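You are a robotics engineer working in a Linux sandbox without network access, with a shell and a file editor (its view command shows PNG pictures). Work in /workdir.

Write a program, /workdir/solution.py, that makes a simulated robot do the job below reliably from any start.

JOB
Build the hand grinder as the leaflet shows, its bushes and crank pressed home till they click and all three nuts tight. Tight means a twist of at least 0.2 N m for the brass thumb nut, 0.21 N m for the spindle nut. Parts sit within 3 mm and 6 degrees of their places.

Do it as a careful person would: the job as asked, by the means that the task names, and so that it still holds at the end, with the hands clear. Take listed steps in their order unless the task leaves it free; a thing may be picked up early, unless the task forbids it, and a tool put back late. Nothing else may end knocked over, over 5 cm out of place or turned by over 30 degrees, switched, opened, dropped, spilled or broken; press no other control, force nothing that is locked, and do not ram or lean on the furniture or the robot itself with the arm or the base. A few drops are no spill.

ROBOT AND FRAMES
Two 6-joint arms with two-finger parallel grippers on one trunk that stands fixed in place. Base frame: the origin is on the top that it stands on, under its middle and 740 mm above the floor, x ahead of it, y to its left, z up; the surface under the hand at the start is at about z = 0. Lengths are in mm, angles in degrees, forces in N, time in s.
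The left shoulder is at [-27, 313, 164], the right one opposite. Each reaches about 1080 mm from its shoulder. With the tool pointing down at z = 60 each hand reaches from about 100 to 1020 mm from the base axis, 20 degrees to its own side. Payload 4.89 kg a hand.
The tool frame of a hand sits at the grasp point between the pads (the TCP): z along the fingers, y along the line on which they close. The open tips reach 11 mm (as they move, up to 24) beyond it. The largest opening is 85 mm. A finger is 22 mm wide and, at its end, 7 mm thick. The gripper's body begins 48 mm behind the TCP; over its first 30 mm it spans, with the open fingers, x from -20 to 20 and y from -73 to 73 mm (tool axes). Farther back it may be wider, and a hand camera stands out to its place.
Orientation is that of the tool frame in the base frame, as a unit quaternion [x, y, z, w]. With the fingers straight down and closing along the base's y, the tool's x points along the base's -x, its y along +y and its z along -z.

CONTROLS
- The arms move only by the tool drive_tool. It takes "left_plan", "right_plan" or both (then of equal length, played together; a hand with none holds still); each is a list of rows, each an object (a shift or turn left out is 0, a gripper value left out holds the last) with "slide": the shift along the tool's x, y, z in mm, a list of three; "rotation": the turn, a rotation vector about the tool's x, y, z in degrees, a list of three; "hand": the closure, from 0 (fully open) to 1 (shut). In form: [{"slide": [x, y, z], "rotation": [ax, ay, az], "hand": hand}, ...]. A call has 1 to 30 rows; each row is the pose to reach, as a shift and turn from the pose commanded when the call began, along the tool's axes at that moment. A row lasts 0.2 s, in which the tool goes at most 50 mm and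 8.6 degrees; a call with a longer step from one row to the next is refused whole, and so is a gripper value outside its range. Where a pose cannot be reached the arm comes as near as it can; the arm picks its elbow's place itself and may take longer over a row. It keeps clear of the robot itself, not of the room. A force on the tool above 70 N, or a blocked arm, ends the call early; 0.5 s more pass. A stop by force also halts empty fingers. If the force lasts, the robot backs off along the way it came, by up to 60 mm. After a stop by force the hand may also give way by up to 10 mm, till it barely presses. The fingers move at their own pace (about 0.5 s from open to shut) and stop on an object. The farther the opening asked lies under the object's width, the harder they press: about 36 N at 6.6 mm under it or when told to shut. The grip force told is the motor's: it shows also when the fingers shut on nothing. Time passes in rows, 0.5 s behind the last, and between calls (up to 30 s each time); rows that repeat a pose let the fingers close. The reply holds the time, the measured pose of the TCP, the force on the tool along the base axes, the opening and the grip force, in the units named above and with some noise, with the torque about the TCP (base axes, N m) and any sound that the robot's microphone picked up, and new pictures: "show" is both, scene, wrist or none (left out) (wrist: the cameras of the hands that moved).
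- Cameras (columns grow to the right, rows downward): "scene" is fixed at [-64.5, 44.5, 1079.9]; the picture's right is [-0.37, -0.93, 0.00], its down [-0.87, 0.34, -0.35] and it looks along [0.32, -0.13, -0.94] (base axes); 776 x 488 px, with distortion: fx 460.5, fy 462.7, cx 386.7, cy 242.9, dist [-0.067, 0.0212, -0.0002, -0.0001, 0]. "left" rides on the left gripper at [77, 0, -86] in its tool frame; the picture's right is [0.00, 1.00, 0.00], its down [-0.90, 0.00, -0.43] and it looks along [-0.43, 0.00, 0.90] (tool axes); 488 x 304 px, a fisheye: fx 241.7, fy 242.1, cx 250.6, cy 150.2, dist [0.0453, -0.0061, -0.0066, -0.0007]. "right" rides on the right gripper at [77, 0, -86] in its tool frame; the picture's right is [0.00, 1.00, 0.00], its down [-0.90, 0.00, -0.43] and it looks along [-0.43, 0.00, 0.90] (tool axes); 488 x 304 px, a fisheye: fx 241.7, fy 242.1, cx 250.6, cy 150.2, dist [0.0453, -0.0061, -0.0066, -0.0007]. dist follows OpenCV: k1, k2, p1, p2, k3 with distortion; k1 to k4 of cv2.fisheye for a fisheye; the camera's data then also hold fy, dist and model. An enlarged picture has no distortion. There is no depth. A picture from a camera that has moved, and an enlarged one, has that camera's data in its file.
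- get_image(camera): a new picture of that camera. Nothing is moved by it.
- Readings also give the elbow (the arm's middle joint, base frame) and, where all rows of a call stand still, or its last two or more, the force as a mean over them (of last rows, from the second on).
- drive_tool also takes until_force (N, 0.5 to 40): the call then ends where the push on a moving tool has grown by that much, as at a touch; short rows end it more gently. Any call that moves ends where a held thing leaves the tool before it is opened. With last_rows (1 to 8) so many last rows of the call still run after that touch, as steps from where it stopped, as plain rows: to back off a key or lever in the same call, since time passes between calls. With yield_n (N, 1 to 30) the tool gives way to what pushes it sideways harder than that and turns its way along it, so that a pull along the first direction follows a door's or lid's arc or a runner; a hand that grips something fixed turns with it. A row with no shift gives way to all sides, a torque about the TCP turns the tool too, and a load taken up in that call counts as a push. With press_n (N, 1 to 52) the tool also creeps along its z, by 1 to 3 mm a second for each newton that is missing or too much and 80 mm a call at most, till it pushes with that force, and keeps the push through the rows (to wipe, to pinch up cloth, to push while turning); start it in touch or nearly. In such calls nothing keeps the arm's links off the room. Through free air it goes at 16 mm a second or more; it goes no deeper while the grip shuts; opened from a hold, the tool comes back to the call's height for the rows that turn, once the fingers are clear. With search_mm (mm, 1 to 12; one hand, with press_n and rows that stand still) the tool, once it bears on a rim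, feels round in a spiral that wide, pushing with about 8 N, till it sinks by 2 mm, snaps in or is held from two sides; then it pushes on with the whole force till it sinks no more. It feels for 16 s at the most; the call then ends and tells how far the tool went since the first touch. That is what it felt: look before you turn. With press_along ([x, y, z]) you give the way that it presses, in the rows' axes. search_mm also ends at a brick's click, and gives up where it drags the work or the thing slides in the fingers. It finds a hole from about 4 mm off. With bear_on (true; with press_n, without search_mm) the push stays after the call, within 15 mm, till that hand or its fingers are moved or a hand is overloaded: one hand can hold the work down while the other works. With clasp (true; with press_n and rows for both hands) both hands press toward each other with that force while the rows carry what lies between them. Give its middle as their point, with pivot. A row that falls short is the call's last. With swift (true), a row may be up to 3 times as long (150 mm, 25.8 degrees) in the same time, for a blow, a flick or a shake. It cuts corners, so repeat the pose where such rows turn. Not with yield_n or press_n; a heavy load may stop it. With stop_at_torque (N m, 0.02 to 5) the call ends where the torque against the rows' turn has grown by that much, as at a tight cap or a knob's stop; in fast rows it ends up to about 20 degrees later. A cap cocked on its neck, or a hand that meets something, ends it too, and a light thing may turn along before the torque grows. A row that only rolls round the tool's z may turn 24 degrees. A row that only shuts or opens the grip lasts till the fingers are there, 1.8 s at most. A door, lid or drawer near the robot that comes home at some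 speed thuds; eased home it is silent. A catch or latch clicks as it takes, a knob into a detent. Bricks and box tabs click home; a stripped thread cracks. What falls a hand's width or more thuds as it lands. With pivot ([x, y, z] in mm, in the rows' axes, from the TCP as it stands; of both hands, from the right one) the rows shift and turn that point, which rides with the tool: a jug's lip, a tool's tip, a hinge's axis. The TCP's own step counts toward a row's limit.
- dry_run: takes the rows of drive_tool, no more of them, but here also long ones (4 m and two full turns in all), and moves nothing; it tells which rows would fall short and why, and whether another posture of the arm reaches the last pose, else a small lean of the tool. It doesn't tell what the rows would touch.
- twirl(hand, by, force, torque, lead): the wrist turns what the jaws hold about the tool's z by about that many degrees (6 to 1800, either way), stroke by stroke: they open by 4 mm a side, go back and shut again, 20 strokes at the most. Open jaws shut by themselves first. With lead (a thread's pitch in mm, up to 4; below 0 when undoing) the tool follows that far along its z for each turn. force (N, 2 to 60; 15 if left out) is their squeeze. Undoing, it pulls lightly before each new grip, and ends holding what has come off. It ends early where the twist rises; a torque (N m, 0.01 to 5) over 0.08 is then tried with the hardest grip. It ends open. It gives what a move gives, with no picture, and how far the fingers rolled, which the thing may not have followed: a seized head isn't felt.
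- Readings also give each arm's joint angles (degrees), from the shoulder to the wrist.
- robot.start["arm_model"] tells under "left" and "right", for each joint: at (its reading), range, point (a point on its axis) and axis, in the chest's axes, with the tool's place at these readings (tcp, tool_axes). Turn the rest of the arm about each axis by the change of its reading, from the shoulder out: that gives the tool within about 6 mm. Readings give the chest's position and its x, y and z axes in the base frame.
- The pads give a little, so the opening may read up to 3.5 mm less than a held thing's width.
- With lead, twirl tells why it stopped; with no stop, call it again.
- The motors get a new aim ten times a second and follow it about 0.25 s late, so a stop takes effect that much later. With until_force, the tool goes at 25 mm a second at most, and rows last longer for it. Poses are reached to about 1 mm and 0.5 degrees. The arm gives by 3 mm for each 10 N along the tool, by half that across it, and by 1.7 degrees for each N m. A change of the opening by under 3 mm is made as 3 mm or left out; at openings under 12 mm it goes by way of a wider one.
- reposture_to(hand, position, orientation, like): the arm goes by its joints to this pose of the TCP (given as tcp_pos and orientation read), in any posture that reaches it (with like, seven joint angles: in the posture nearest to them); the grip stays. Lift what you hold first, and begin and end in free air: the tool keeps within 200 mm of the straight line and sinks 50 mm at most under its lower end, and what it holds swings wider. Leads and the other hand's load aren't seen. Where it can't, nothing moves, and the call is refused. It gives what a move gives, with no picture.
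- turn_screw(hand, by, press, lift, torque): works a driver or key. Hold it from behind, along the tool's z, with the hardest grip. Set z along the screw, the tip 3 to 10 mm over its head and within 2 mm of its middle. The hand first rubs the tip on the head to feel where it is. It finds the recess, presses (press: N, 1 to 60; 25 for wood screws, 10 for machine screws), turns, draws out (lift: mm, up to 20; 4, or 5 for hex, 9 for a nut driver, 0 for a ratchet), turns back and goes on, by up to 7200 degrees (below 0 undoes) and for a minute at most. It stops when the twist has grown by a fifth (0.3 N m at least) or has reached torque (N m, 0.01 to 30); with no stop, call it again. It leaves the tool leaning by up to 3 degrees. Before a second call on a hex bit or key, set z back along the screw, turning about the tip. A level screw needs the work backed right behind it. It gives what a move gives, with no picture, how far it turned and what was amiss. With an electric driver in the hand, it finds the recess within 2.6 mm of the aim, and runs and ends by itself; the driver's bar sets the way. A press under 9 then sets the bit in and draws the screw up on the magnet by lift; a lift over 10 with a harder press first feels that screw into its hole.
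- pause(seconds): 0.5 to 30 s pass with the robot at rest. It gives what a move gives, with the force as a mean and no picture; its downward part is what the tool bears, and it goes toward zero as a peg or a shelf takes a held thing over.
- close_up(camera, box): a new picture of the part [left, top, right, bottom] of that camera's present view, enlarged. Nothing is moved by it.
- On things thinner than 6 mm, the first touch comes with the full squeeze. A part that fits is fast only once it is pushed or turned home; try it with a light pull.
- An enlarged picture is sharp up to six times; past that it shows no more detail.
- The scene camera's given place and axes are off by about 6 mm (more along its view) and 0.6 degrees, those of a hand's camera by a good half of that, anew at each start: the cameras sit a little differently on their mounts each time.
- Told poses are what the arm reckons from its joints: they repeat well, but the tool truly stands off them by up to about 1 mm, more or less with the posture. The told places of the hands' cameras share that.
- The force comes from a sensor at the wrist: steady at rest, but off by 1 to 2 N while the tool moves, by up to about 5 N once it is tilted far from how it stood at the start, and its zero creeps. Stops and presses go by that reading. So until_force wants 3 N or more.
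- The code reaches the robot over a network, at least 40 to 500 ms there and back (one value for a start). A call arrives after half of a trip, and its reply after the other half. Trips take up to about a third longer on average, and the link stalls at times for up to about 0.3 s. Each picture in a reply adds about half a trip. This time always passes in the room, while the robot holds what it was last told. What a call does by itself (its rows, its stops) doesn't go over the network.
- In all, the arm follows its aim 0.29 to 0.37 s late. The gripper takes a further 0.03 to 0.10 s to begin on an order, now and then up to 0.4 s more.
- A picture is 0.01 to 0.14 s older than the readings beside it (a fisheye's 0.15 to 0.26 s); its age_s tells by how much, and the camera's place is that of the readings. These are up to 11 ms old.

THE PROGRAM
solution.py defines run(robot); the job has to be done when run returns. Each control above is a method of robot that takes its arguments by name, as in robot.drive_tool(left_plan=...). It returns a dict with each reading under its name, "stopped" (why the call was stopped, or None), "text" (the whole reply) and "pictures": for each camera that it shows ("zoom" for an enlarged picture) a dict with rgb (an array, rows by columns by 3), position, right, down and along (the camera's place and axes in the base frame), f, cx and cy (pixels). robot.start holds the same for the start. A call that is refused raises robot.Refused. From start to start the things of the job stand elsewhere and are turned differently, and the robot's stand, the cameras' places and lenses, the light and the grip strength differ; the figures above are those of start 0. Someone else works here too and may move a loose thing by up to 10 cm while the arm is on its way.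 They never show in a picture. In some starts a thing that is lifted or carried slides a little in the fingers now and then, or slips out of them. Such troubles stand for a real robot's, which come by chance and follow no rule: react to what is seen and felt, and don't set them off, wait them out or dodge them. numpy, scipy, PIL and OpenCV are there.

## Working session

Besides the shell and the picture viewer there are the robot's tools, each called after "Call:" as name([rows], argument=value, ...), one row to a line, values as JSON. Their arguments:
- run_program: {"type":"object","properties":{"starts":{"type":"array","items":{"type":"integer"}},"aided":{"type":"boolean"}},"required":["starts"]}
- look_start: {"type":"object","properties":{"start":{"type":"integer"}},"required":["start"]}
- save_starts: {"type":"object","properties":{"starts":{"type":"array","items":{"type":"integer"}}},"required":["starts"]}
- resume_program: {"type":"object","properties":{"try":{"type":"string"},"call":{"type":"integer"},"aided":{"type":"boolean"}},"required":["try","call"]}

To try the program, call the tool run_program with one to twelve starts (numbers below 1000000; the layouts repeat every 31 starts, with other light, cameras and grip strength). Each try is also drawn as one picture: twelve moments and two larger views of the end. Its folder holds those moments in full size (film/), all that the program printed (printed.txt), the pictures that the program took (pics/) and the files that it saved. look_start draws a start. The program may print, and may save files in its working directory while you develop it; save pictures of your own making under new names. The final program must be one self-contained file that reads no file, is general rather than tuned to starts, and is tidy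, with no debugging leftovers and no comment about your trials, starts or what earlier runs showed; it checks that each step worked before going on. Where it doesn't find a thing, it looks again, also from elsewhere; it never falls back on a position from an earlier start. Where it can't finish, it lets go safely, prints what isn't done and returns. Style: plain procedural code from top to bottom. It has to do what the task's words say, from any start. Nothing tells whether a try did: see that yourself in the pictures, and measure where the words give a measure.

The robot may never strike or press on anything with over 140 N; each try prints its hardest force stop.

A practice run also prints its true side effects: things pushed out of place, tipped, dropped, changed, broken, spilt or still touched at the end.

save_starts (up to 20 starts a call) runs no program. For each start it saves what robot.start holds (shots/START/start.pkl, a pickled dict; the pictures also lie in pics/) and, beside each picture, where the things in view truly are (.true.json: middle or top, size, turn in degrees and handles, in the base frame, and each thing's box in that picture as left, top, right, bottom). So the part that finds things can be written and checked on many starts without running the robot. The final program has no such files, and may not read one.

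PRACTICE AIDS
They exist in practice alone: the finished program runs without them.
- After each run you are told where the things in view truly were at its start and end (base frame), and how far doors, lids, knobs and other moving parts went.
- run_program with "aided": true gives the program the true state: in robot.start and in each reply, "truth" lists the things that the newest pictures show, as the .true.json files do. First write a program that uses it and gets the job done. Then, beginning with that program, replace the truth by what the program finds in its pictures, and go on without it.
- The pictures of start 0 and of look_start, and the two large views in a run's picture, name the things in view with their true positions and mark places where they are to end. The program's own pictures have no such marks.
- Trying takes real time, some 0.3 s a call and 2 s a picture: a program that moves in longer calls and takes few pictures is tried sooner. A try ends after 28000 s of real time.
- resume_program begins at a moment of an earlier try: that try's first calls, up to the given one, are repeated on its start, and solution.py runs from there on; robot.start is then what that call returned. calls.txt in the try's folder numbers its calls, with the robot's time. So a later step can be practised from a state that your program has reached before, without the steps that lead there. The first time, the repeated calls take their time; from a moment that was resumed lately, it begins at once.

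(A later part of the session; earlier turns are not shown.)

```bash
cd /workdir; wc -l src/*.py dev/*.py; cat src/10_shapes.py src/20_arm.py
```

```text
   196 src/10_shapes.py
   100 src/20_arm.py
   149 src/30_fit.py
   321 src/40_move.py
    82 src/50_measure.py
   270 src/52_find.py
    90 src/54_room.py
   234 src/56_watch.py
   153 src/60_grasp.py
   420 src/70_steps.py
    28 src/90_run.py
    34 dev/aid.py
    56 dev/ba.py
    20 dev/ba2.py
    37 dev/cls.py
    38 dev/cstat.py
    45 dev/dims.py
    48 dev/dims_bed.py
   112 dev/drv.py
    41 dev/ex.py
   107 dev/exp1.py
    37 dev/fd.py
    36 dev/lg.py
    31 dev/lib.py
    14 dev/m7.py
    11 dev/mont.py
    29 dev/pic.py
   119 dev/sand.py
     5 dev/sj.py
    31 dev/surv.py
    20 dev/wall.py
  2914 total
"""Builds the hand grinder of the leaflet with two arms and their hand cameras.

Lengths are in mm, angles in degrees, poses are 4 x 4 matrices in the base frame.
"""
import re
from functools import lru_cache
from itertools import islice, product

import cv2
import numpy as np
from scipy.ndimage import maximum_filter1d
from scipy.optimize import least_squares
from scipy.signal import find_peaks
from scipy.spatial.distance import cdist
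from scipy.spatial.transform import Rotation

# ------------------------------------------------------------------ poses


def frame(position=(0, 0, 0), turn=(0, 0, 0)):
    """The pose with this position and rotation vector."""
    pose = np.eye(4)
    pose[:3, :3] = Rotation.from_rotvec(np.array(turn, float), degrees=True).as_matrix()
    pose[:3, 3] = position
    return pose


def apply(pose, points):
    return np.asarray(points) @ pose[:3, :3].T + pose[:3, 3]


def inverse(pose):
    back = np.eye(4)
    back[:3, :3] = pose[:3, :3].T
    back[:3, 3] = -pose[:3, 3] @ pose[:3, :3]
    return back


def turn_of(pose):
    return Rotation.from_matrix(pose[:3, :3]).as_rotvec(degrees=True)


def size(vector):
    return float(np.linalg.norm(vector))


def wrap(angle, period=360.0):
    return (angle + period / 2) % period - period / 2


def heading(vector):
    return float(np.degrees(np.arctan2(vector[1], vector[0])))


def raised(pose, height):
    return frame((0, 0, height)) @ pose


# ------------------------------------------------------------------ shapes
# A shape is a list of upright prisms; those of colour "bore" are holes.


def bar(half_x, half_y, low, high, colour, x=0.0, y=0.0, corner=0.0, teeth=0, phase=0.0):
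    return {"at": np.array([x, y]), "half": np.array([half_x, half_y]), "corner": corner,
            "low": low, "high": high, "colour": colour, "teeth": teeth, "phase": phase}


def rod(radius, low, high, colour, x=0.0, y=0.0):
    return bar(radius, radius, low, high, colour, x, y, radius)


def wheel(teeth, low, high, colour, phase=0.0):
    """A gear wheel of module 2, whose pitch radius equals its number of teeth."""
    return bar(teeth, teeth, low, high, colour, 0.0, 0.0, teeth, teeth, phase)


SHAPES = {
    "bed": [bar(109.8, 50.8, 0, 14, "green", y=-9, corner=12), bar(35.3, 9.1, 13.9, 14, "pale", -40, -47),
            bar(11, 8.5, 14, 61.5, "green", 46, -44), bar(7.4, 5, 14, 60.7, "bore", 46, -44)]
    + [rod(13.9, 14, 29, "green", x) for x in (-46, 0, 46)]
    + [rod(8.1, 14, 28.5, "bore", x) for x in (-46, 0, 46)]
    + [rod(4, 14, 95.5, "grey", x) for x in (-92, 92)],
    "bush": [rod(7.6, 0, 14.4, "orange"), rod(11.3, 14.4, 22, "orange"), rod(5.25, 0, 21.3, "bore")],
    "pinion": [rod(4.9, 0, 17, "grey"), wheel(14, 17, 29.5, "grey"), rod(9.9, 29.5, 49.6, "grey"),
               rod(7, 49.6, 62, "grey"), rod(3.9, 62, 110, "grey"), rod(3.2, 110, 111, "grey")],
    "double gear": [rod(4.9, 0, 17, "grey"), wheel(32, 17, 28, "grey"), wheel(14, 28, 42, "grey"),
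                    rod(9.9, 42, 49.6, "grey"), rod(7, 49.6, 66.5, "grey"), rod(5.4, 66.5, 68, "grey")],
    "drive gear": [rod(4.9, 0, 17, "grey"), rod(9.9, 17, 31, "grey"), wheel(32, 31, 41, "yellow"),
                   rod(9.9, 41, 49.6, "grey"), rod(7, 49.6, 77, "grey"), rod(5, 77, 91, "grey"),
                   rod(3.8, 91, 92, "grey")],
    "pillar": [rod(8.95, 0, 56, "dark"), rod(4.4, 0, 55.2, "bore")],
    "bridge": [bar(107, 16, 0, 9.8, "green")] + [rod(7.5, 0, 9.8, "bore", x) for x in (-46, 0, 46)]
    + [rod(4.6, 0, 9.8, "bore", x) for x in (-92, 92)],
    "flange": [rod(16.95, 0.5, 7.1, "pale"), rod(16, 0, 8, "pale"), rod(4.4, 0, 7.4, "bore")],
    "thumb nut": [rod(7.9, 0, 3, "yellow"), rod(13.2, 3, 14, "yellow"), rod(4.4, 0.6, 13.3, "bore")],
    "stone": [rod(28, 0.5, 15.6, "pink"), rod(19, 0, 16.1, "pale"), rod(4.4, 0, 15.3, "bore")],
    "tool rest": [bar(6.9, 4.4, 0, 75.2, "dark"), bar(19.8, 11.8, 75.2, 83.8, "dark")],
    "crank": [rod(11, 0, 20.8, "red"), bar(18, 6.8, 14.7, 20.5, "red", 27.7), rod(7, 20.5, 56, "wood", 40),
              rod(9, 32, 50, "wood", 40)],
    "spindle nut": [rod(9, 0, 3.2, "dark"), rod(15.2, 3.2, 15, "dark"), rod(4.4, 0.6, 14.3, "bore")],
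}
TOOTH = np.array([(-2.3, 1.85), (-1.2, 1.58), (-0.1, 1.35), (0.8, 0.9)])  # radial place, half width
TOOTH_TIP, TOOTH_ROOT = 1.7, -2.9


def solids(shape):
    return [prism for prism in shape if prism["colour"] != "bore"]


def flat_distance(prism, xy):
    """Signed distance of points from a prism's cross-section."""
    q = np.abs(xy - prism["at"]) - prism["half"] + prism["corner"]
    outside = np.hypot(np.maximum(q[..., 0], 0), np.maximum(q[..., 1], 0))
    return outside + np.minimum(np.maximum(q[..., 0], q[..., 1]), 0) - prism["corner"]


def distance(shape, points):
    """Signed distance of points (in the shape's frame) from the shape."""
    nearest = np.full(len(points), np.inf)
    for prism in solids(shape):
        across = flat_distance(prism, points[:, :2]) - (TOOTH_TIP if prism["teeth"] else 0)
        along = np.maximum(prism["low"] - points[:, 2], points[:, 2] - prism["high"])
        outside = np.hypot(np.maximum(across, 0), np.maximum(along, 0))
        nearest = np.minimum(nearest, outside + np.minimum(np.maximum(across, along), 0))
    return nearest


def outline(prism, step):
    """Points round a prism's cross-section, about a step apart, and their tangents."""
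    points, tangents = [np.zeros((0, 2))], [np.zeros((0, 2))]
    core = prism["half"] - prism["corner"]
    if prism["corner"]:
        count = 4 * int(np.clip(prism["corner"] * 1.57 / step, 3, 20))
        angle = (np.arange(count) + 0.5) * 2 * np.pi / count
        out = np.c_[np.cos(angle), np.sin(angle)]
        points.append(np.sign(out) * core + prism["corner"] * out)
        tangents.append(np.c_[-out[:, 1], out[:, 0]])
    for k in (0, 1):
        if core[k] > 0:
            count = int(np.clip(2 * core[k] / step, 2, 40))
            for side in (-1, 1):
                line = np.full((count, 2), side * prism["half"][1 - k], float)
                line[:, k] = ((np.arange(count) + 0.5) / count * 2 - 1) * core[k]
                points.append(line)
                tangents.append(np.tile(np.eye(2)[k], (count, 1)))
    return np.vstack(points) + prism["at"], np.vstack(tangents)


def tooth_outline(prism):
    """Points on the flanks, tips and roots of a wheel's teeth, and their tangents."""
    teeth = prism["teeth"]
    flank = teeth + TOOTH[:, 0] + 1j * TOOTH[:, 1]
    slope = np.gradient(flank) / np.abs(np.gradient(flank))
    gap = np.exp(1j * np.pi / teeth)
    points = np.r_[flank[:3], flank[:3].conj(), teeth + TOOTH_TIP, (teeth + TOOTH_ROOT) * gap]
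    tangents = np.r_[slope[:3], slope[:3].conj(), 1j, 1j * gap]
    turns = np.exp(1j * (np.radians(prism["phase"]) + np.arange(teeth) * 2 * np.pi / teeth))[:, None]
    points, tangents = (turns * points).ravel(), (turns * tangents).ravel()
    return np.c_[points.real, points.imag] + prism["at"], np.c_[tangents.real, tangents.imag]


def at_height(xy, z):
    return np.c_[xy, np.full(len(xy), float(z))]


def skin(shape, step):
    """Points all over a shape's surface."""
    points = []
    for prism in solids(shape):
        ring = outline(prism, step)[0]
        for z in np.linspace(prism["low"], prism["high"], 2 + int((prism["high"] - prism["low"]) / step)):
            points.append(at_height(ring, z))
        for share in np.arange(0.1, 0.9, step / prism["half"].min()):
            inner = prism["at"] + (ring[::2] - prism["at"]) * share
            points += [at_height(inner, prism["low"]), at_height(inner, prism["high"])]
    return np.vstack(points)


def hidden(shape, points, eye):
    """Which points (in the shape's frame) the shape hides from the eye."""
    rays = eye - points
    rays[np.abs(rays) < 1e-9] = 1e-9
    covered = np.zeros(len(points), bool)
    for prism in solids(shape):
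        a = (np.r_[prism["at"] - prism["half"], prism["low"] + 0.1] - points) / rays
        b = (np.r_[prism["at"] + prism["half"], prism["high"] - 0.1] - points) / rays
        enter = np.maximum(np.minimum(a, b).max(1), 0)
        leave = np.minimum(np.maximum(a, b).min(1), 1)
        near = np.flatnonzero((leave > enter) & ~covered)
        if len(near):
            steps = enter[near, None] + (leave - enter)[near, None] * np.linspace(0, 1, 7)
            inside = flat_distance(prism, points[near, None, :2] + steps[..., None] * rays[near, None, :2])
            covered[near] = inside.min(1) < -0.2
    return covered


# ------------------------------------------------------------------ the hand and the arm

CAMERA_MOUNT = np.array([[0, -0.9026, -0.4305, 77], [1, 0, 0, 0], [0, -0.4305, 0.9026, -86], [0, 0, 0, 1.0]])
WRIST_SHAPE = [rod(38.5, -200, -98, "grey"), bar(13, 18, -124, -82, "grey", -43),
               bar(19, 15, -118, -83, "grey", 81), bar(15, 8, -128, -104, "grey", 52)]


def tip_reach(gap):
    """How far the finger tips stand beyond the tool point at this opening."""
    return np.sqrt(57.5 ** 2 - (gap / 2 - 5.7) ** 2) - 33.0


def hand_shape(gap):
    """The palm, fingers and links of a hand, in the tool frame."""
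    tip, inner = tip_reach(gap), gap / 2
    shape = [bar(19, 20, -62, -48, "grey"), bar(19, 42, -100, -62, "grey")]
    for side in (-1, 1):
        shape += [bar(11, 3.5, tip - 37.5, tip, "grey", y=side * (inner + 3.5)),
                  bar(8, 3, tip - 40, tip - 6, "grey", y=side * (inner + 9.5)),
                  bar(14, 9.5, tip - 44, tip - 37.5, "grey", y=side * (inner + 10.5))]
        for k in range(5):
            inside = inner + 1 + (6 - inner) * k / 4.5
            outside = inner + 33 + (38 - inner) * min(k / 3.5, 1) * (inner < 38)
            low, high = np.array([k + 1, k]) / 5 * (-50 - tip) + tip - 44
            shape.append(bar(15.5 if k == 0 else 19.5, (outside - inside) / 2, low, high, "grey",
                             y=side * (outside + inside) / 2))
    return shape


SIDE = {"left": 1, "right": -1}
OTHER = {"left": "right", "right": "left"}
UP = np.array([0.0, 0.0, 1.0])
SHOULDER, UPPER_ARM, FOREARM, WRIST_ASIDE, WRIST_AHEAD, TOOL_LENGTH = 164.0, 425.0, 392.0, 134.0, 100.0, 242.0


def foot(hand):
    return np.array([60.0, 420.0 * SIDE[hand], 0.0])


def pointing_down(position, yaw, pitch=0.0):
    """A tool pose whose camera looks toward yaw; a pitch of 25.5 makes it look straight down."""
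    return frame(position, (0, 0, yaw)) @ frame(turn=(0, 180 + pitch, 0))


def arm_axes(hand, swing):
    c, s = np.cos(np.radians(swing)), np.sin(np.radians(swing))
    return np.array([c, s, 0.0]), SIDE[hand] * np.array([s, -c, 0.0])


def posture(hand, tool):
    """The arm's swing, its wrist's reach and height, and the wrist's nod, lean and roll."""
    along = tool[:3, 2]
    wrist = tool[:3, 3] - TOOL_LENGTH * along - foot(hand)
    reach = np.sqrt(max(wrist[0] ** 2 + wrist[1] ** 2 - WRIST_ASIDE ** 2, 1.0))
    swing = wrap(heading(wrist) + SIDE[hand] * heading((reach, WRIST_ASIDE)))
    ahead, aside = arm_axes(hand, swing)
    nod = np.arctan2(-along @ ahead, -along[2])
    back = np.sin(nod) * UP - np.cos(nod) * ahead
    roll = heading((tool[:3, 0] @ back, -SIDE[hand] * np.cross(back, tool[:3, 0]) @ along))
    return np.array([swing, reach, wrist[2], np.degrees(nod), np.degrees(np.arcsin(along @ aside)), roll])


def tool_of(hand, stance):
    """The tool pose of a posture."""
    ahead, aside = arm_axes(hand, stance[0])
    nod, lean, roll = np.radians(stance[3:])
    back = np.sin(nod) * UP - np.cos(nod) * ahead
    along = -np.cos(lean) * (np.sin(nod) * ahead + np.cos(nod) * UP) + np.sin(lean) * aside
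    across = np.cos(roll) * back - SIDE[hand] * np.sin(roll) * np.cross(along, back)
    tool = np.eye(4)
    tool[:3, :3] = np.c_[across, np.cross(along, across), along]
    tool[:3, 3] = foot(hand) + stance[1] * ahead + WRIST_ASIDE * aside + stance[2] * UP + TOOL_LENGTH * along
    return tool


def joints(stance):
    """The angles of shoulder, elbow and first wrist joint in a posture, and the arm's stretch."""
    nod = np.radians(stance[3])
    out, up = stance[1] - WRIST_AHEAD * np.cos(nod), stance[2] - SHOULDER + WRIST_AHEAD * np.sin(nod)
    bend = np.arccos(np.clip((out ** 2 + up ** 2 - UPPER_ARM ** 2 - FOREARM ** 2) / (2 * UPPER_ARM * FOREARM), -1, 1))
    lift = np.arctan2(out, up) - np.arctan2(FOREARM * np.sin(bend), UPPER_ARM + FOREARM * np.cos(bend))
    return np.degrees(lift), np.degrees(bend), np.degrees(lift + bend - nod), np.hypot(out, up)


def links(hand, stance):
    """The arm as a chain of balls: rows of x, y, z, radius."""
    ahead, aside = arm_axes(hand, stance[0])
    lift, bend = np.radians(joints(stance)[:2])
    shoulder = foot(hand) + SHOULDER * UP
    elbow = shoulder + UPPER_ARM * (np.sin(lift) * ahead + np.cos(lift) * UP)
    fore = elbow + FOREARM * (np.sin(lift + bend) * ahead + np.cos(lift + bend) * UP)
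    tool = tool_of(hand, stance)
    wrist = tool[:3, 3] - TOOL_LENGTH * tool[:3, 2]
    pieces = [(foot(hand), shoulder, 62, 4), (shoulder, shoulder + 165 * aside, 60, 6),
              (shoulder + 138 * aside, elbow + 138 * aside, 56, 9), (elbow + 165 * aside, elbow, 60, 4),
              (elbow, fore, 44, 10), (fore - 20 * aside, fore + WRIST_ASIDE * aside, 42, 5),
              (fore + WRIST_ASIDE * aside, wrist, 42, 3), (wrist - 25 * tool[:3, 2], wrist + 60 * tool[:3, 2], 42, 3)]
    return np.vstack([np.c_[np.linspace(a, b, count), np.full(count, radius)] for a, b, radius, count in pieces])
```

```bash
cd /workdir; cat src/40_move.py src/50_measure.py
```

```text
# ------------------------------------------------------------------ keeping clear
# A thing is a dict with a name, a shape and a pose. A load is a thing and its pose in the tool frame.

ARMS = {}
THINGS = []
MAST = {"name": "mast", "pose": np.eye(4),
        "shape": [rod(46, 0, 60, "grey", -5), bar(100, 28, 60, 120, "grey", -50), bar(70, 34, 120, 900, "grey", -85)]}
AMPLE = 30.0


class Trouble(Exception):
    """A step can't be done."""


class Slipped(Exception):
    """A part has left the fingers."""


@lru_cache(maxsize=None)
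def hand_skin(gap):
    return np.vstack([skin(hand_shape(gap)[2:], 5), skin(hand_shape(gap)[:2] + WRIST_SHAPE, 11)])


@lru_cache(maxsize=None)
def part_skin(name):
    return skin(SHAPES[name], 5)


def bulk(thing):
    """The middle and the radius of a ball round a thing."""
    if "ball" not in thing:
        low = np.min([np.r_[p["at"] - p["half"], p["low"]] for p in thing["shape"]], axis=0)
        high = np.max([np.r_[p["at"] + p["half"], p["high"]] for p in thing["shape"]], axis=0)
        thing["ball"] = (low + high) / 2, size(high - low) / 2
    return apply(thing["pose"], thing["ball"][0]), thing["ball"][1]


def room_at(points, radii, things):
    """The least distance between balls and things, up to AMPLE."""
    least, radii = AMPLE, np.broadcast_to(radii, len(points))
    low, high = points.min(0) - radii.max() - AMPLE, points.max(0) + radii.max() + AMPLE
    for thing in things:
        middle, radius = bulk(thing)
        if size(np.clip(middle, low, high) - middle) < radius:
            near = ((points - middle) ** 2).sum(1) < (radius + radii + least) ** 2
            if near.any():
                local = apply(inverse(thing["pose"]), points[near])
                least = min(least, (distance(thing["shape"], local) - radii[near]).min())
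    return least


def named(name):
    return [thing for thing in THINGS if thing["name"] == name]


def standing(*but):
    """The things that no hand holds, without these."""
    left_out = list(but) + [arm["load"][0] for arm in ARMS.values() if arm["load"]]
    return [thing for thing in THINGS if not any(thing is other for other in left_out)]


def hand_points(tool, gap, load=None):
    points = hand_skin(round(gap))
    return apply(tool, np.vstack([points, apply(load[1], part_skin(load[0]["name"]))]) if load else points)


def lowest(tool, gap, load=None):
    return hand_points(tool, gap, load)[:, 2].min()


def arm_balls(hand, tool):
    """An arm with its hand as balls."""
    round_hand = np.c_[apply(tool, [(0, 0, -10), (0, 0, -90), (60, 0, -100), (0, 0, -150)]), [60, 75, 45, 45]]
    return np.vstack([links(hand, posture(hand, tool)), round_hand])


def arm_room(hand, tool, other=None):
    """How far an arm keeps from its limits, itself, the other arm and the things; below 0 it can't go there."""
    stance = posture(hand, tool)
    lift, bend, tip, stretch = joints(stance)
    spare = min(160 - abs(stance[0]), 90 + lift, 105 - lift, 157.5 - bend, tip + 60, 265 - tip,
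                65 - abs(stance[4]), 168 - abs(stance[5]))
    least = min(stance[1] - 110, 2 * (808 - stretch), 3 * spare)
    if least < 0:
        return least
    balls, points = links(hand, stance), apply(tool, hand_skin(60)[::12])
    mine = np.vstack([balls, np.c_[points, np.zeros(len(points))]])
    others = arm_balls(OTHER[hand], ARMS[OTHER[hand]]["aim"] if other is None else other)
    return min(least, (cdist(points, balls[:23, :3]) - balls[:23, 3]).min() - 12,
               (cdist(mine[:, :3], others[:, :3]) - others[:, 3] - mine[:, 3:]).min() - 20,
               room_at(mine[4:, :3], mine[4:, 3], [MAST, *named("wall")]), (balls[10:, 2] - balls[10:, 3]).min() - 15,
               room_at(balls[4:, :3], balls[4:, 3], standing()) - 3)


# ------------------------------------------------------------------ moving
# An arm's "aim" is the pose last commanded and its "tool" the pose last measured.


def take_readings(reply):
    for hand, arm in ARMS.items():
        if hand + "_tcp_pos" in reply:
            turn = Rotation.from_quat(reply[hand + "_orientation"]).as_rotvec(degrees=True)
            arm.update(tool=frame(reply[hand + "_tcp_pos"], turn), gap=reply[hand + "_finger_gap"],
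                       force=np.array(reply[hand + "_wrist_force"]), torque=np.array(reply[hand + "_ft_torque"]))
            if arm["load"]:
                arm["load"][0]["pose"] = arm["tool"] @ arm["load"][1]
    return reply


def rows_to(hand, poses):
    """The rows that lead through these poses; their turns run on past half a circle."""
    rows, last = [], np.zeros(3)
    for step in inverse(ARMS[hand]["aim"]) @ np.array(poses):
        turn = turn_of(step)
        last = min((turn, turn * (1 - 360 / max(size(turn), 1e-6))), key=lambda either: size(either - last))
        rows.append({"slide": step[:3, 3].tolist(), "rotation": last.tolist()})
    return rows


def drive(robot, hand, rows, **options):
    """Plays rows and keeps track of the aim, which is drawn toward the measured pose."""
    arm = ARMS[hand]
    reply = take_readings(robot.drive_tool(**{hand + "_plan": rows}, **options))
    slide = rows[-1].get("slide", (0, 0, 0))
    aim = arm["aim"] @ frame(slide, rows[-1].get("rotation", (0, 0, 0)))
    shift, turn = arm["tool"][:3, 3] - aim[:3, 3], turn_of(arm["tool"] @ inverse(aim))
    trust = 0.2 if size(slide[:2]) > 10 else 0.0
    arm["aim"] = frame(turn=turn * np.where(np.abs(turn) > 0.6, 1, trust)) @ aim
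    arm["aim"][:3, 3] = aim[:3, 3] + shift * np.where(np.abs(shift) > 1.1, 1, trust)
    if arm["load"] and arm["gap"] < 3:
        raise Slipped
    return reply


def apart(a, b):
    """The distance and the angle between two poses."""
    cosine = (np.trace(a[:3, :3].T @ b[:3, :3]) - 1) / 2
    return size(b[:3, 3] - a[:3, 3]), float(np.degrees(np.arccos(np.clip(cosine, -1, 1))))


def line(start, goal, step=40.0):
    """Poses on the straight way to a goal."""
    far, angle = apart(start, goal)
    count = max(1, int(np.ceil(max(far / step, angle / 7.5))))
    move = inverse(start) @ goal
    return [start @ frame(move[:3, 3] * k / count, turn_of(move) * k / count) for k in range(1, count + 1)]


def sweep(hand, start, goal, step):
    """Poses on the way that changes the arm's posture evenly."""
    first, last = posture(hand, start), posture(hand, goal)
    shares = np.linspace(0, 1, 13)
    poses = [tool_of(hand, first + (last - first) * share) for share in shares]
    rows = np.cumsum([0] + [max(np.divide(apart(a, b), (step, 7.3))) + 1e-6 for a, b in zip(poses, poses[1:])])
    shares = np.interp(np.linspace(0, rows[-1], int(rows[-1]) + 2)[1:], rows, shares)
    return [tool_of(hand, first + (last - first) * share) for share in shares]


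def route(hand, start, goal, gap, load=None):
    """A clear way to the goal, or None. A load is kept low, an empty hand above all that the bench may hold."""
    things, step = standing(*named("wall")), 26 if load else 44
    limit = min(arm_room(hand, start), arm_room(hand, goal), 0) - 1
    sagging = load and (load[0], inverse(start) @ raised(start, -8) @ load[1])

    def clear(tool, margin, *loads):
        return (all(room_at(hand_points(tool, gap, held), 0, things) >= margin for held in loads)
                and arm_room(hand, tool) >= limit)

    def lifted(poses):
        lows = np.array([lowest(tool, gap, load) for tool in poses])
        gone = np.cumsum([0] + [size(b[:2, 3] - a[:2, 3]) for a, b in zip(poses, poses[1:])])
        ramp = np.minimum(lows[0] + 0.8 * gone, lows[-1] + 0.8 * (gone[-1] - gone))
        heights = np.full(len(lows), 22.0) if load else np.maximum(lows, np.minimum(ramp, 135))
        heights[[0, -1]] = lows[[0, -1]]
        for k, tool in enumerate(poses):
            while not clear(raised(tool, heights[k] - lows[k]), 8, load, *[sagging] * bool(load)):
                heights[k] += 8 + heights[k] / 12
                if heights[k] > 520:
                    return None
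        heights = maximum_filter1d(heights, 3)
        poses = [raised(tool, rise) for tool, rise in zip(poses, heights - lows)]
        for end, above in ((start, poses[0]), (goal, poses[-1])):
            margin = min(room_at(hand_points(end, gap), 0, things), 8) - 1.5
            if not all(clear(tool, margin, None) for tool in line(end, above, 12)):
                return None
        if min(arm_room(hand, tool) for tool in poses) >= limit:
            return (heights + 30).sum(), [start] + poses + [goal]

    ways, aside = [], np.cross(UP, goal[:3, 3] - start[:3, 3])
    for bend in (0, 80, -80, 170, -170):
        middle = frame(bend * aside / max(size(aside), 200)) @ tool_of(hand, (posture(hand, start) + posture(hand, goal)) / 2)
        way = lifted([start] + sweep(hand, start, middle, step) + sweep(hand, middle, goal, step))
        ways += [way] * bool(way)
        if ways and (not load or size(aside) < 120):
            break
    poses = min(ways, key=lambda way: way[0])[1] if ways else []
    return [tool for a, b in zip(poses, poses[1:]) if sum(apart(a, b)) > 0.01 for tool in line(a, b, step + 3)] or poses[-1:] or None


def reachable(robot, hand, poses):
    """Asks the robot whether the arm can follow these poses."""
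    poses = poses[::-1][::1 + len(poses) // 30][::-1]
    try:
        return "fall short" not in robot.dry_run(**{hand + "_plan": rows_to(hand, poses)})["text"]
    except robot.Refused:
        return True


def follow(robot, hand, poses, **options):
    """Moves through the poses and comes to rest; gives the reason if the robot stopped short."""
    while poses:
        rows = rows_to(hand, poses[:22])
        poses = poses[22:]
        stopped = drive(robot, hand, rows + rows[-1:] * (not poses), **options)["stopped"]
        if stopped or poses and apart(ARMS[hand]["aim"], poses[0])[0] > 49.5:
            return stopped or "fell short"
    return None


def go_straight(robot, hand, goal, step=40.0, **options):
    return follow(robot, hand, line(ARMS[hand]["aim"], goal, step), **options)


def travel(robot, hand, goal):
    """Goes to the goal by a clear way; tells whether the tool got there."""
    arm = ARMS[hand]
    poses = route(hand, arm["aim"], goal, arm["gap"], arm["load"])
    if poses is None or not reachable(robot, hand, poses) or follow(robot, hand, poses):
        return False
    if 1.2 < max(apart(arm["tool"], goal)) < 25:
        go_straight(robot, hand, goal)
    return max(apart(arm["tool"], goal)) < 3


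def set_gap(robot, hand, gap, rows=2):
    return drive(robot, hand, [{"hand": float(np.clip(1 - gap / 85.4, 0, 1))}] * rows)


def parking(hand, spots):
    """Resting poses for an arm while the other works at these spots, the best first."""
    columns = np.vstack([np.linspace((*spot[:2], 100), (*spot[:2], 450), 5) for spot in spots])
    columns = np.vstack([columns, (columns + foot(OTHER[hand])) / 2 + (0, 0, 350)])
    tools = [tool_of(hand, np.array([SIDE[hand] * swing, reach, 610, 0, 0, 0]))
             for swing, reach in ((-35, 280), (-10, 280), (15, 280), (45, 360), (80, 420), (115, 420))]
    if lowest(ARMS[hand]["aim"], 85) > 150:
        tools.append(ARMS[hand]["aim"])

    def merit(tool):
        balls = arm_balls(hand, tool)
        return min((cdist(columns, balls[:, :3]) - balls[:, 3]).min(), 190) - effort(hand, tool) / 2

    return sorted((tool for tool in tools if arm_room(hand, tool) > 0), key=merit, reverse=True) or [ARMS[hand]["aim"]]


def make_way(robot, hand, spots):
    """Gets the other arm out of the way of this hand's work at these spots."""
    other = OTHER[hand]
    for tool in parking(other, spots):
        if max(apart(tool, ARMS[other]["aim"])) < 5 or travel(robot, other, tool):
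            return


# ------------------------------------------------------------------ looking


def body(hand, tool, other):
    """The robot as the balls that may block a hand's view."""
    mast = [(-5, 0, 20, 50)] + [(-60, 0, z, 70) for z in range(80, 700, 70)]
    return np.vstack([links(hand, posture(hand, tool))[:-6], arm_balls(OTHER[hand], other), mast])


def look(robot, hand, spot=None, radius=0.0):
    """An enlarged picture of a ball round a spot, or of all before the fingers."""
    arm = ARMS[hand]
    lens, pose = arm["lens"], arm["tool"] @ arm["mount"]
    middle, half = np.array([lens["cx"], 152.0]), 152.0
    if spot is not None:
        ray = apply(inverse(pose), spot)
        off_axis = np.arctan2(size(ray[:2]), ray[2])
        middle = (lens["cx"], lens["cy"]) + lens["f"] * off_axis * ray[:2] / max(size(ray[:2]), 1e-6)
        half = np.clip(lens["f"] * np.arctan2(radius, size(ray)), 41, 152)
    middle = np.clip(middle, half, np.array(lens["rgb"].shape[1::-1]) - half)
    box = [int(round(edge)) for edge in (*(middle - half), *(middle + half))]
    picture = robot.close_up(camera=hand, box=box)["pictures"]["zoom"]
    return {"rgb": picture["rgb"], "smooth": cv2.GaussianBlur(picture["rgb"].astype(np.float32), (0, 0), 0.8),
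            "pose": pose, "f": picture["f"], "centre": np.array([picture["cx"], picture["cy"]]), "faint": 0.035,
            "hand": hand, "tool": arm["tool"], "blockers": [(hand_shape(arm["gap"]), arm["tool"])],
            "balls": body(hand, arm["tool"], ARMS[OTHER[hand]]["tool"]), "slack": arm["slack"]}


def viewpoint(spot, far, yaw, slant, above=0.0):
    """The tool pose whose camera sees a spot from so far, slanted from the vertical, so many degrees above its axis."""
    tool = pointing_down((0, 0, 0), yaw, 25.5 + above - slant)
    camera = tool @ CAMERA_MOUNT
    ray = camera[:3, :3] @ (0, -np.sin(np.radians(above)), np.cos(np.radians(above)))
    return frame(np.asarray(spot) - far * ray - camera[:3, 3]) @ tool


def effort(hand, tool):
    """About how many rows it takes the arm to get to a pose."""
    change = posture(hand, tool) - posture(hand, ARMS[hand]["aim"])
    return size(change / (5, 45, 45, 8, 8, 8))


def go_to_one(robot, hand, tools):
    """Goes to the first of these poses that has room and can be reached."""
    arm = ARMS[hand]
    clear = (tool for tool in tools if arm_room(hand, tool) > 8 and lowest(tool, arm["gap"], arm["load"]) > 15
             and room_at(hand_points(tool, arm["gap"], arm["load"]), 0, standing()) > 12)
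    return any(travel(robot, hand, tool) for tool in islice(clear, 6))


def wake(robot):
    """Starts afresh from what the robot tells at the start."""
    THINGS.clear()
    for hand in SIDE:
        ARMS[hand] = {"mount": CAMERA_MOUNT, "lens": robot.start["pictures"][hand], "load": None, "slack": 4.0}
    take_readings(robot.start)
    for arm in ARMS.values():
        arm["aim"] = arm["tool"]

# ------------------------------------------------------------------ measuring


def new_thing(name, pose, shape=None):
    return {"name": name, "pose": pose, "shape": [dict(prism) for prism in shape or SHAPES[name]]}


def neighbours(thing):
    """The shapes and poses of the things that may hide this one."""
    middle, radius = bulk(thing)
    return [(other["shape"], other["pose"]) for other in THINGS if other is not thing and other["name"] in SHAPES
            and size(bulk(other)[0] - middle) < radius + bulk(other)[1] + 40]


def read_teeth(views, thing, others):
    """Turns each wheel of a thing so that its teeth lie on those in the views."""
    for prism in thing["shape"]:
        if not prism["teeth"]:
            continue
        turns = np.linspace(0, 360 / prism["teeth"], 36, endpoint=False)
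        scores = np.zeros(len(turns))
        ring, along = (at_height(xy, z) for xy, z in zip(tooth_outline(prism), (prism["high"], 0)))
        for view in views:
            seen = in_sight(view, apply(thing["pose"], ring), [(thing["shape"], thing["pose"])] + others)
            for k, turn in enumerate(turns if seen.sum() > 20 else ()):
                pose = thing["pose"] @ frame((*prism["at"], 0), (0, 0, turn)) @ frame((*-prism["at"], 0))
                pixels, normals = pixels_and_normals(view, apply(pose, ring[seen]), along[seen] @ pose[:3, :3].T)
                slope = contrast(view, pixels, normals, 1).mean(1)
                scores[k] += (slope / (slope + 2 * view["faint"])).sum()
        prism["phase"] += turns[(2 * scores + np.roll(scores, 1) + np.roll(scores, -1)).argmax()]


def measure(views, thing, reach, give):
    """Puts a thing where the views show it, at most reach away; gives how well they bear it out."""
    others, shape = neighbours(thing), thing["shape"]
    if reach:
        thing["pose"] = slide_to_edges(views[0], shape, thing["pose"], np.eye(3)[:2], reach, others)
    for _ in range(2 if any(prism["teeth"] for prism in shape) else 1):
        read_teeth(views, thing, others)
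        thing["pose"] = fit(views, shape, thing["pose"], np.array(give), others=others)
    return min(support(view, shape, thing["pose"], others) for view in views)


def calibrate(robot, hand, thing):
    """Finds how the camera sits on a hand, from views of one thing from all round."""
    arm, views = ARMS[hand], []
    middle, radius = bulk(thing)
    middle = middle * (1, 1, 0.4)
    swing = posture(hand, pointing_down(middle, 0))[0]
    turns = (-135, -80, -25, 30, 85, 140)
    if posture(hand, arm["tool"])[5] * SIDE[hand] > 0:
        turns = turns[::-1]
    for turn, above in zip(turns, (22, 4, 22, 4, 22, 4)):
        tools = [viewpoint(middle, far, swing + turn + more, 25.5 + above - pitch, above)
                 for pitch in (0, 15, -15, 30) for far in (140 + radius, 220 + radius) for more in (0, -20, 20)]
        if go_to_one(robot, hand, tools):
            views.append(look(robot, hand, middle, radius))
    matches, others, shape = [], neighbours(thing), thing["shape"]
    for view in views:
        pose = slide_to_edges(view, shape, thing["pose"], np.eye(3)[:2], 14, others)
        pose = fit([view], shape, pose, np.array([5, 5, 5, 1, 1, 3]), others=others, reach=3)
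        if support(view, shape, pose, others) > 0.3:
            points, tangents = edges(view, shape, pose, others)
            pixels, normals = pixels_and_normals(view, apply(pose, points), tangents @ pose[:3, :3].T)
            offset, trust = nearest_edges(view, pixels, normals, 1.0)
            matches.append((view, points, pixels + offset[:, None] * normals, normals * np.sqrt(trust)[:, None]))
    if len(matches) < 3:
        return False

    def misfit(x):
        pose, mount = frame((*x[6:8], 0)) @ thing["pose"] @ frame(turn=(0, 0, x[8])), CAMERA_MOUNT @ frame(x[:3], x[3:6])
        errors = [((project({**view, "pose": view["tool"] @ mount}, apply(pose, points)) - pixels) * normals).sum(1)
                  for view, points, pixels, normals in matches]
        return np.concatenate(errors + [x / (1.5, 1.5, 2.5, 0.2, 0.2, 0.2, 9, 9, 9)])

    best = least_squares(misfit, np.zeros(9), loss="soft_l1")
    if np.median(np.abs(best.fun)) > 1.0:
        return False
    arm.update(mount=CAMERA_MOUNT @ frame(best.x[:3], best.x[3:6]), slack=1.5)
    thing["pose"] = frame((*best.x[6:8], 0)) @ thing["pose"] @ frame(turn=(0, 0, best.x[8]))
    return True
```

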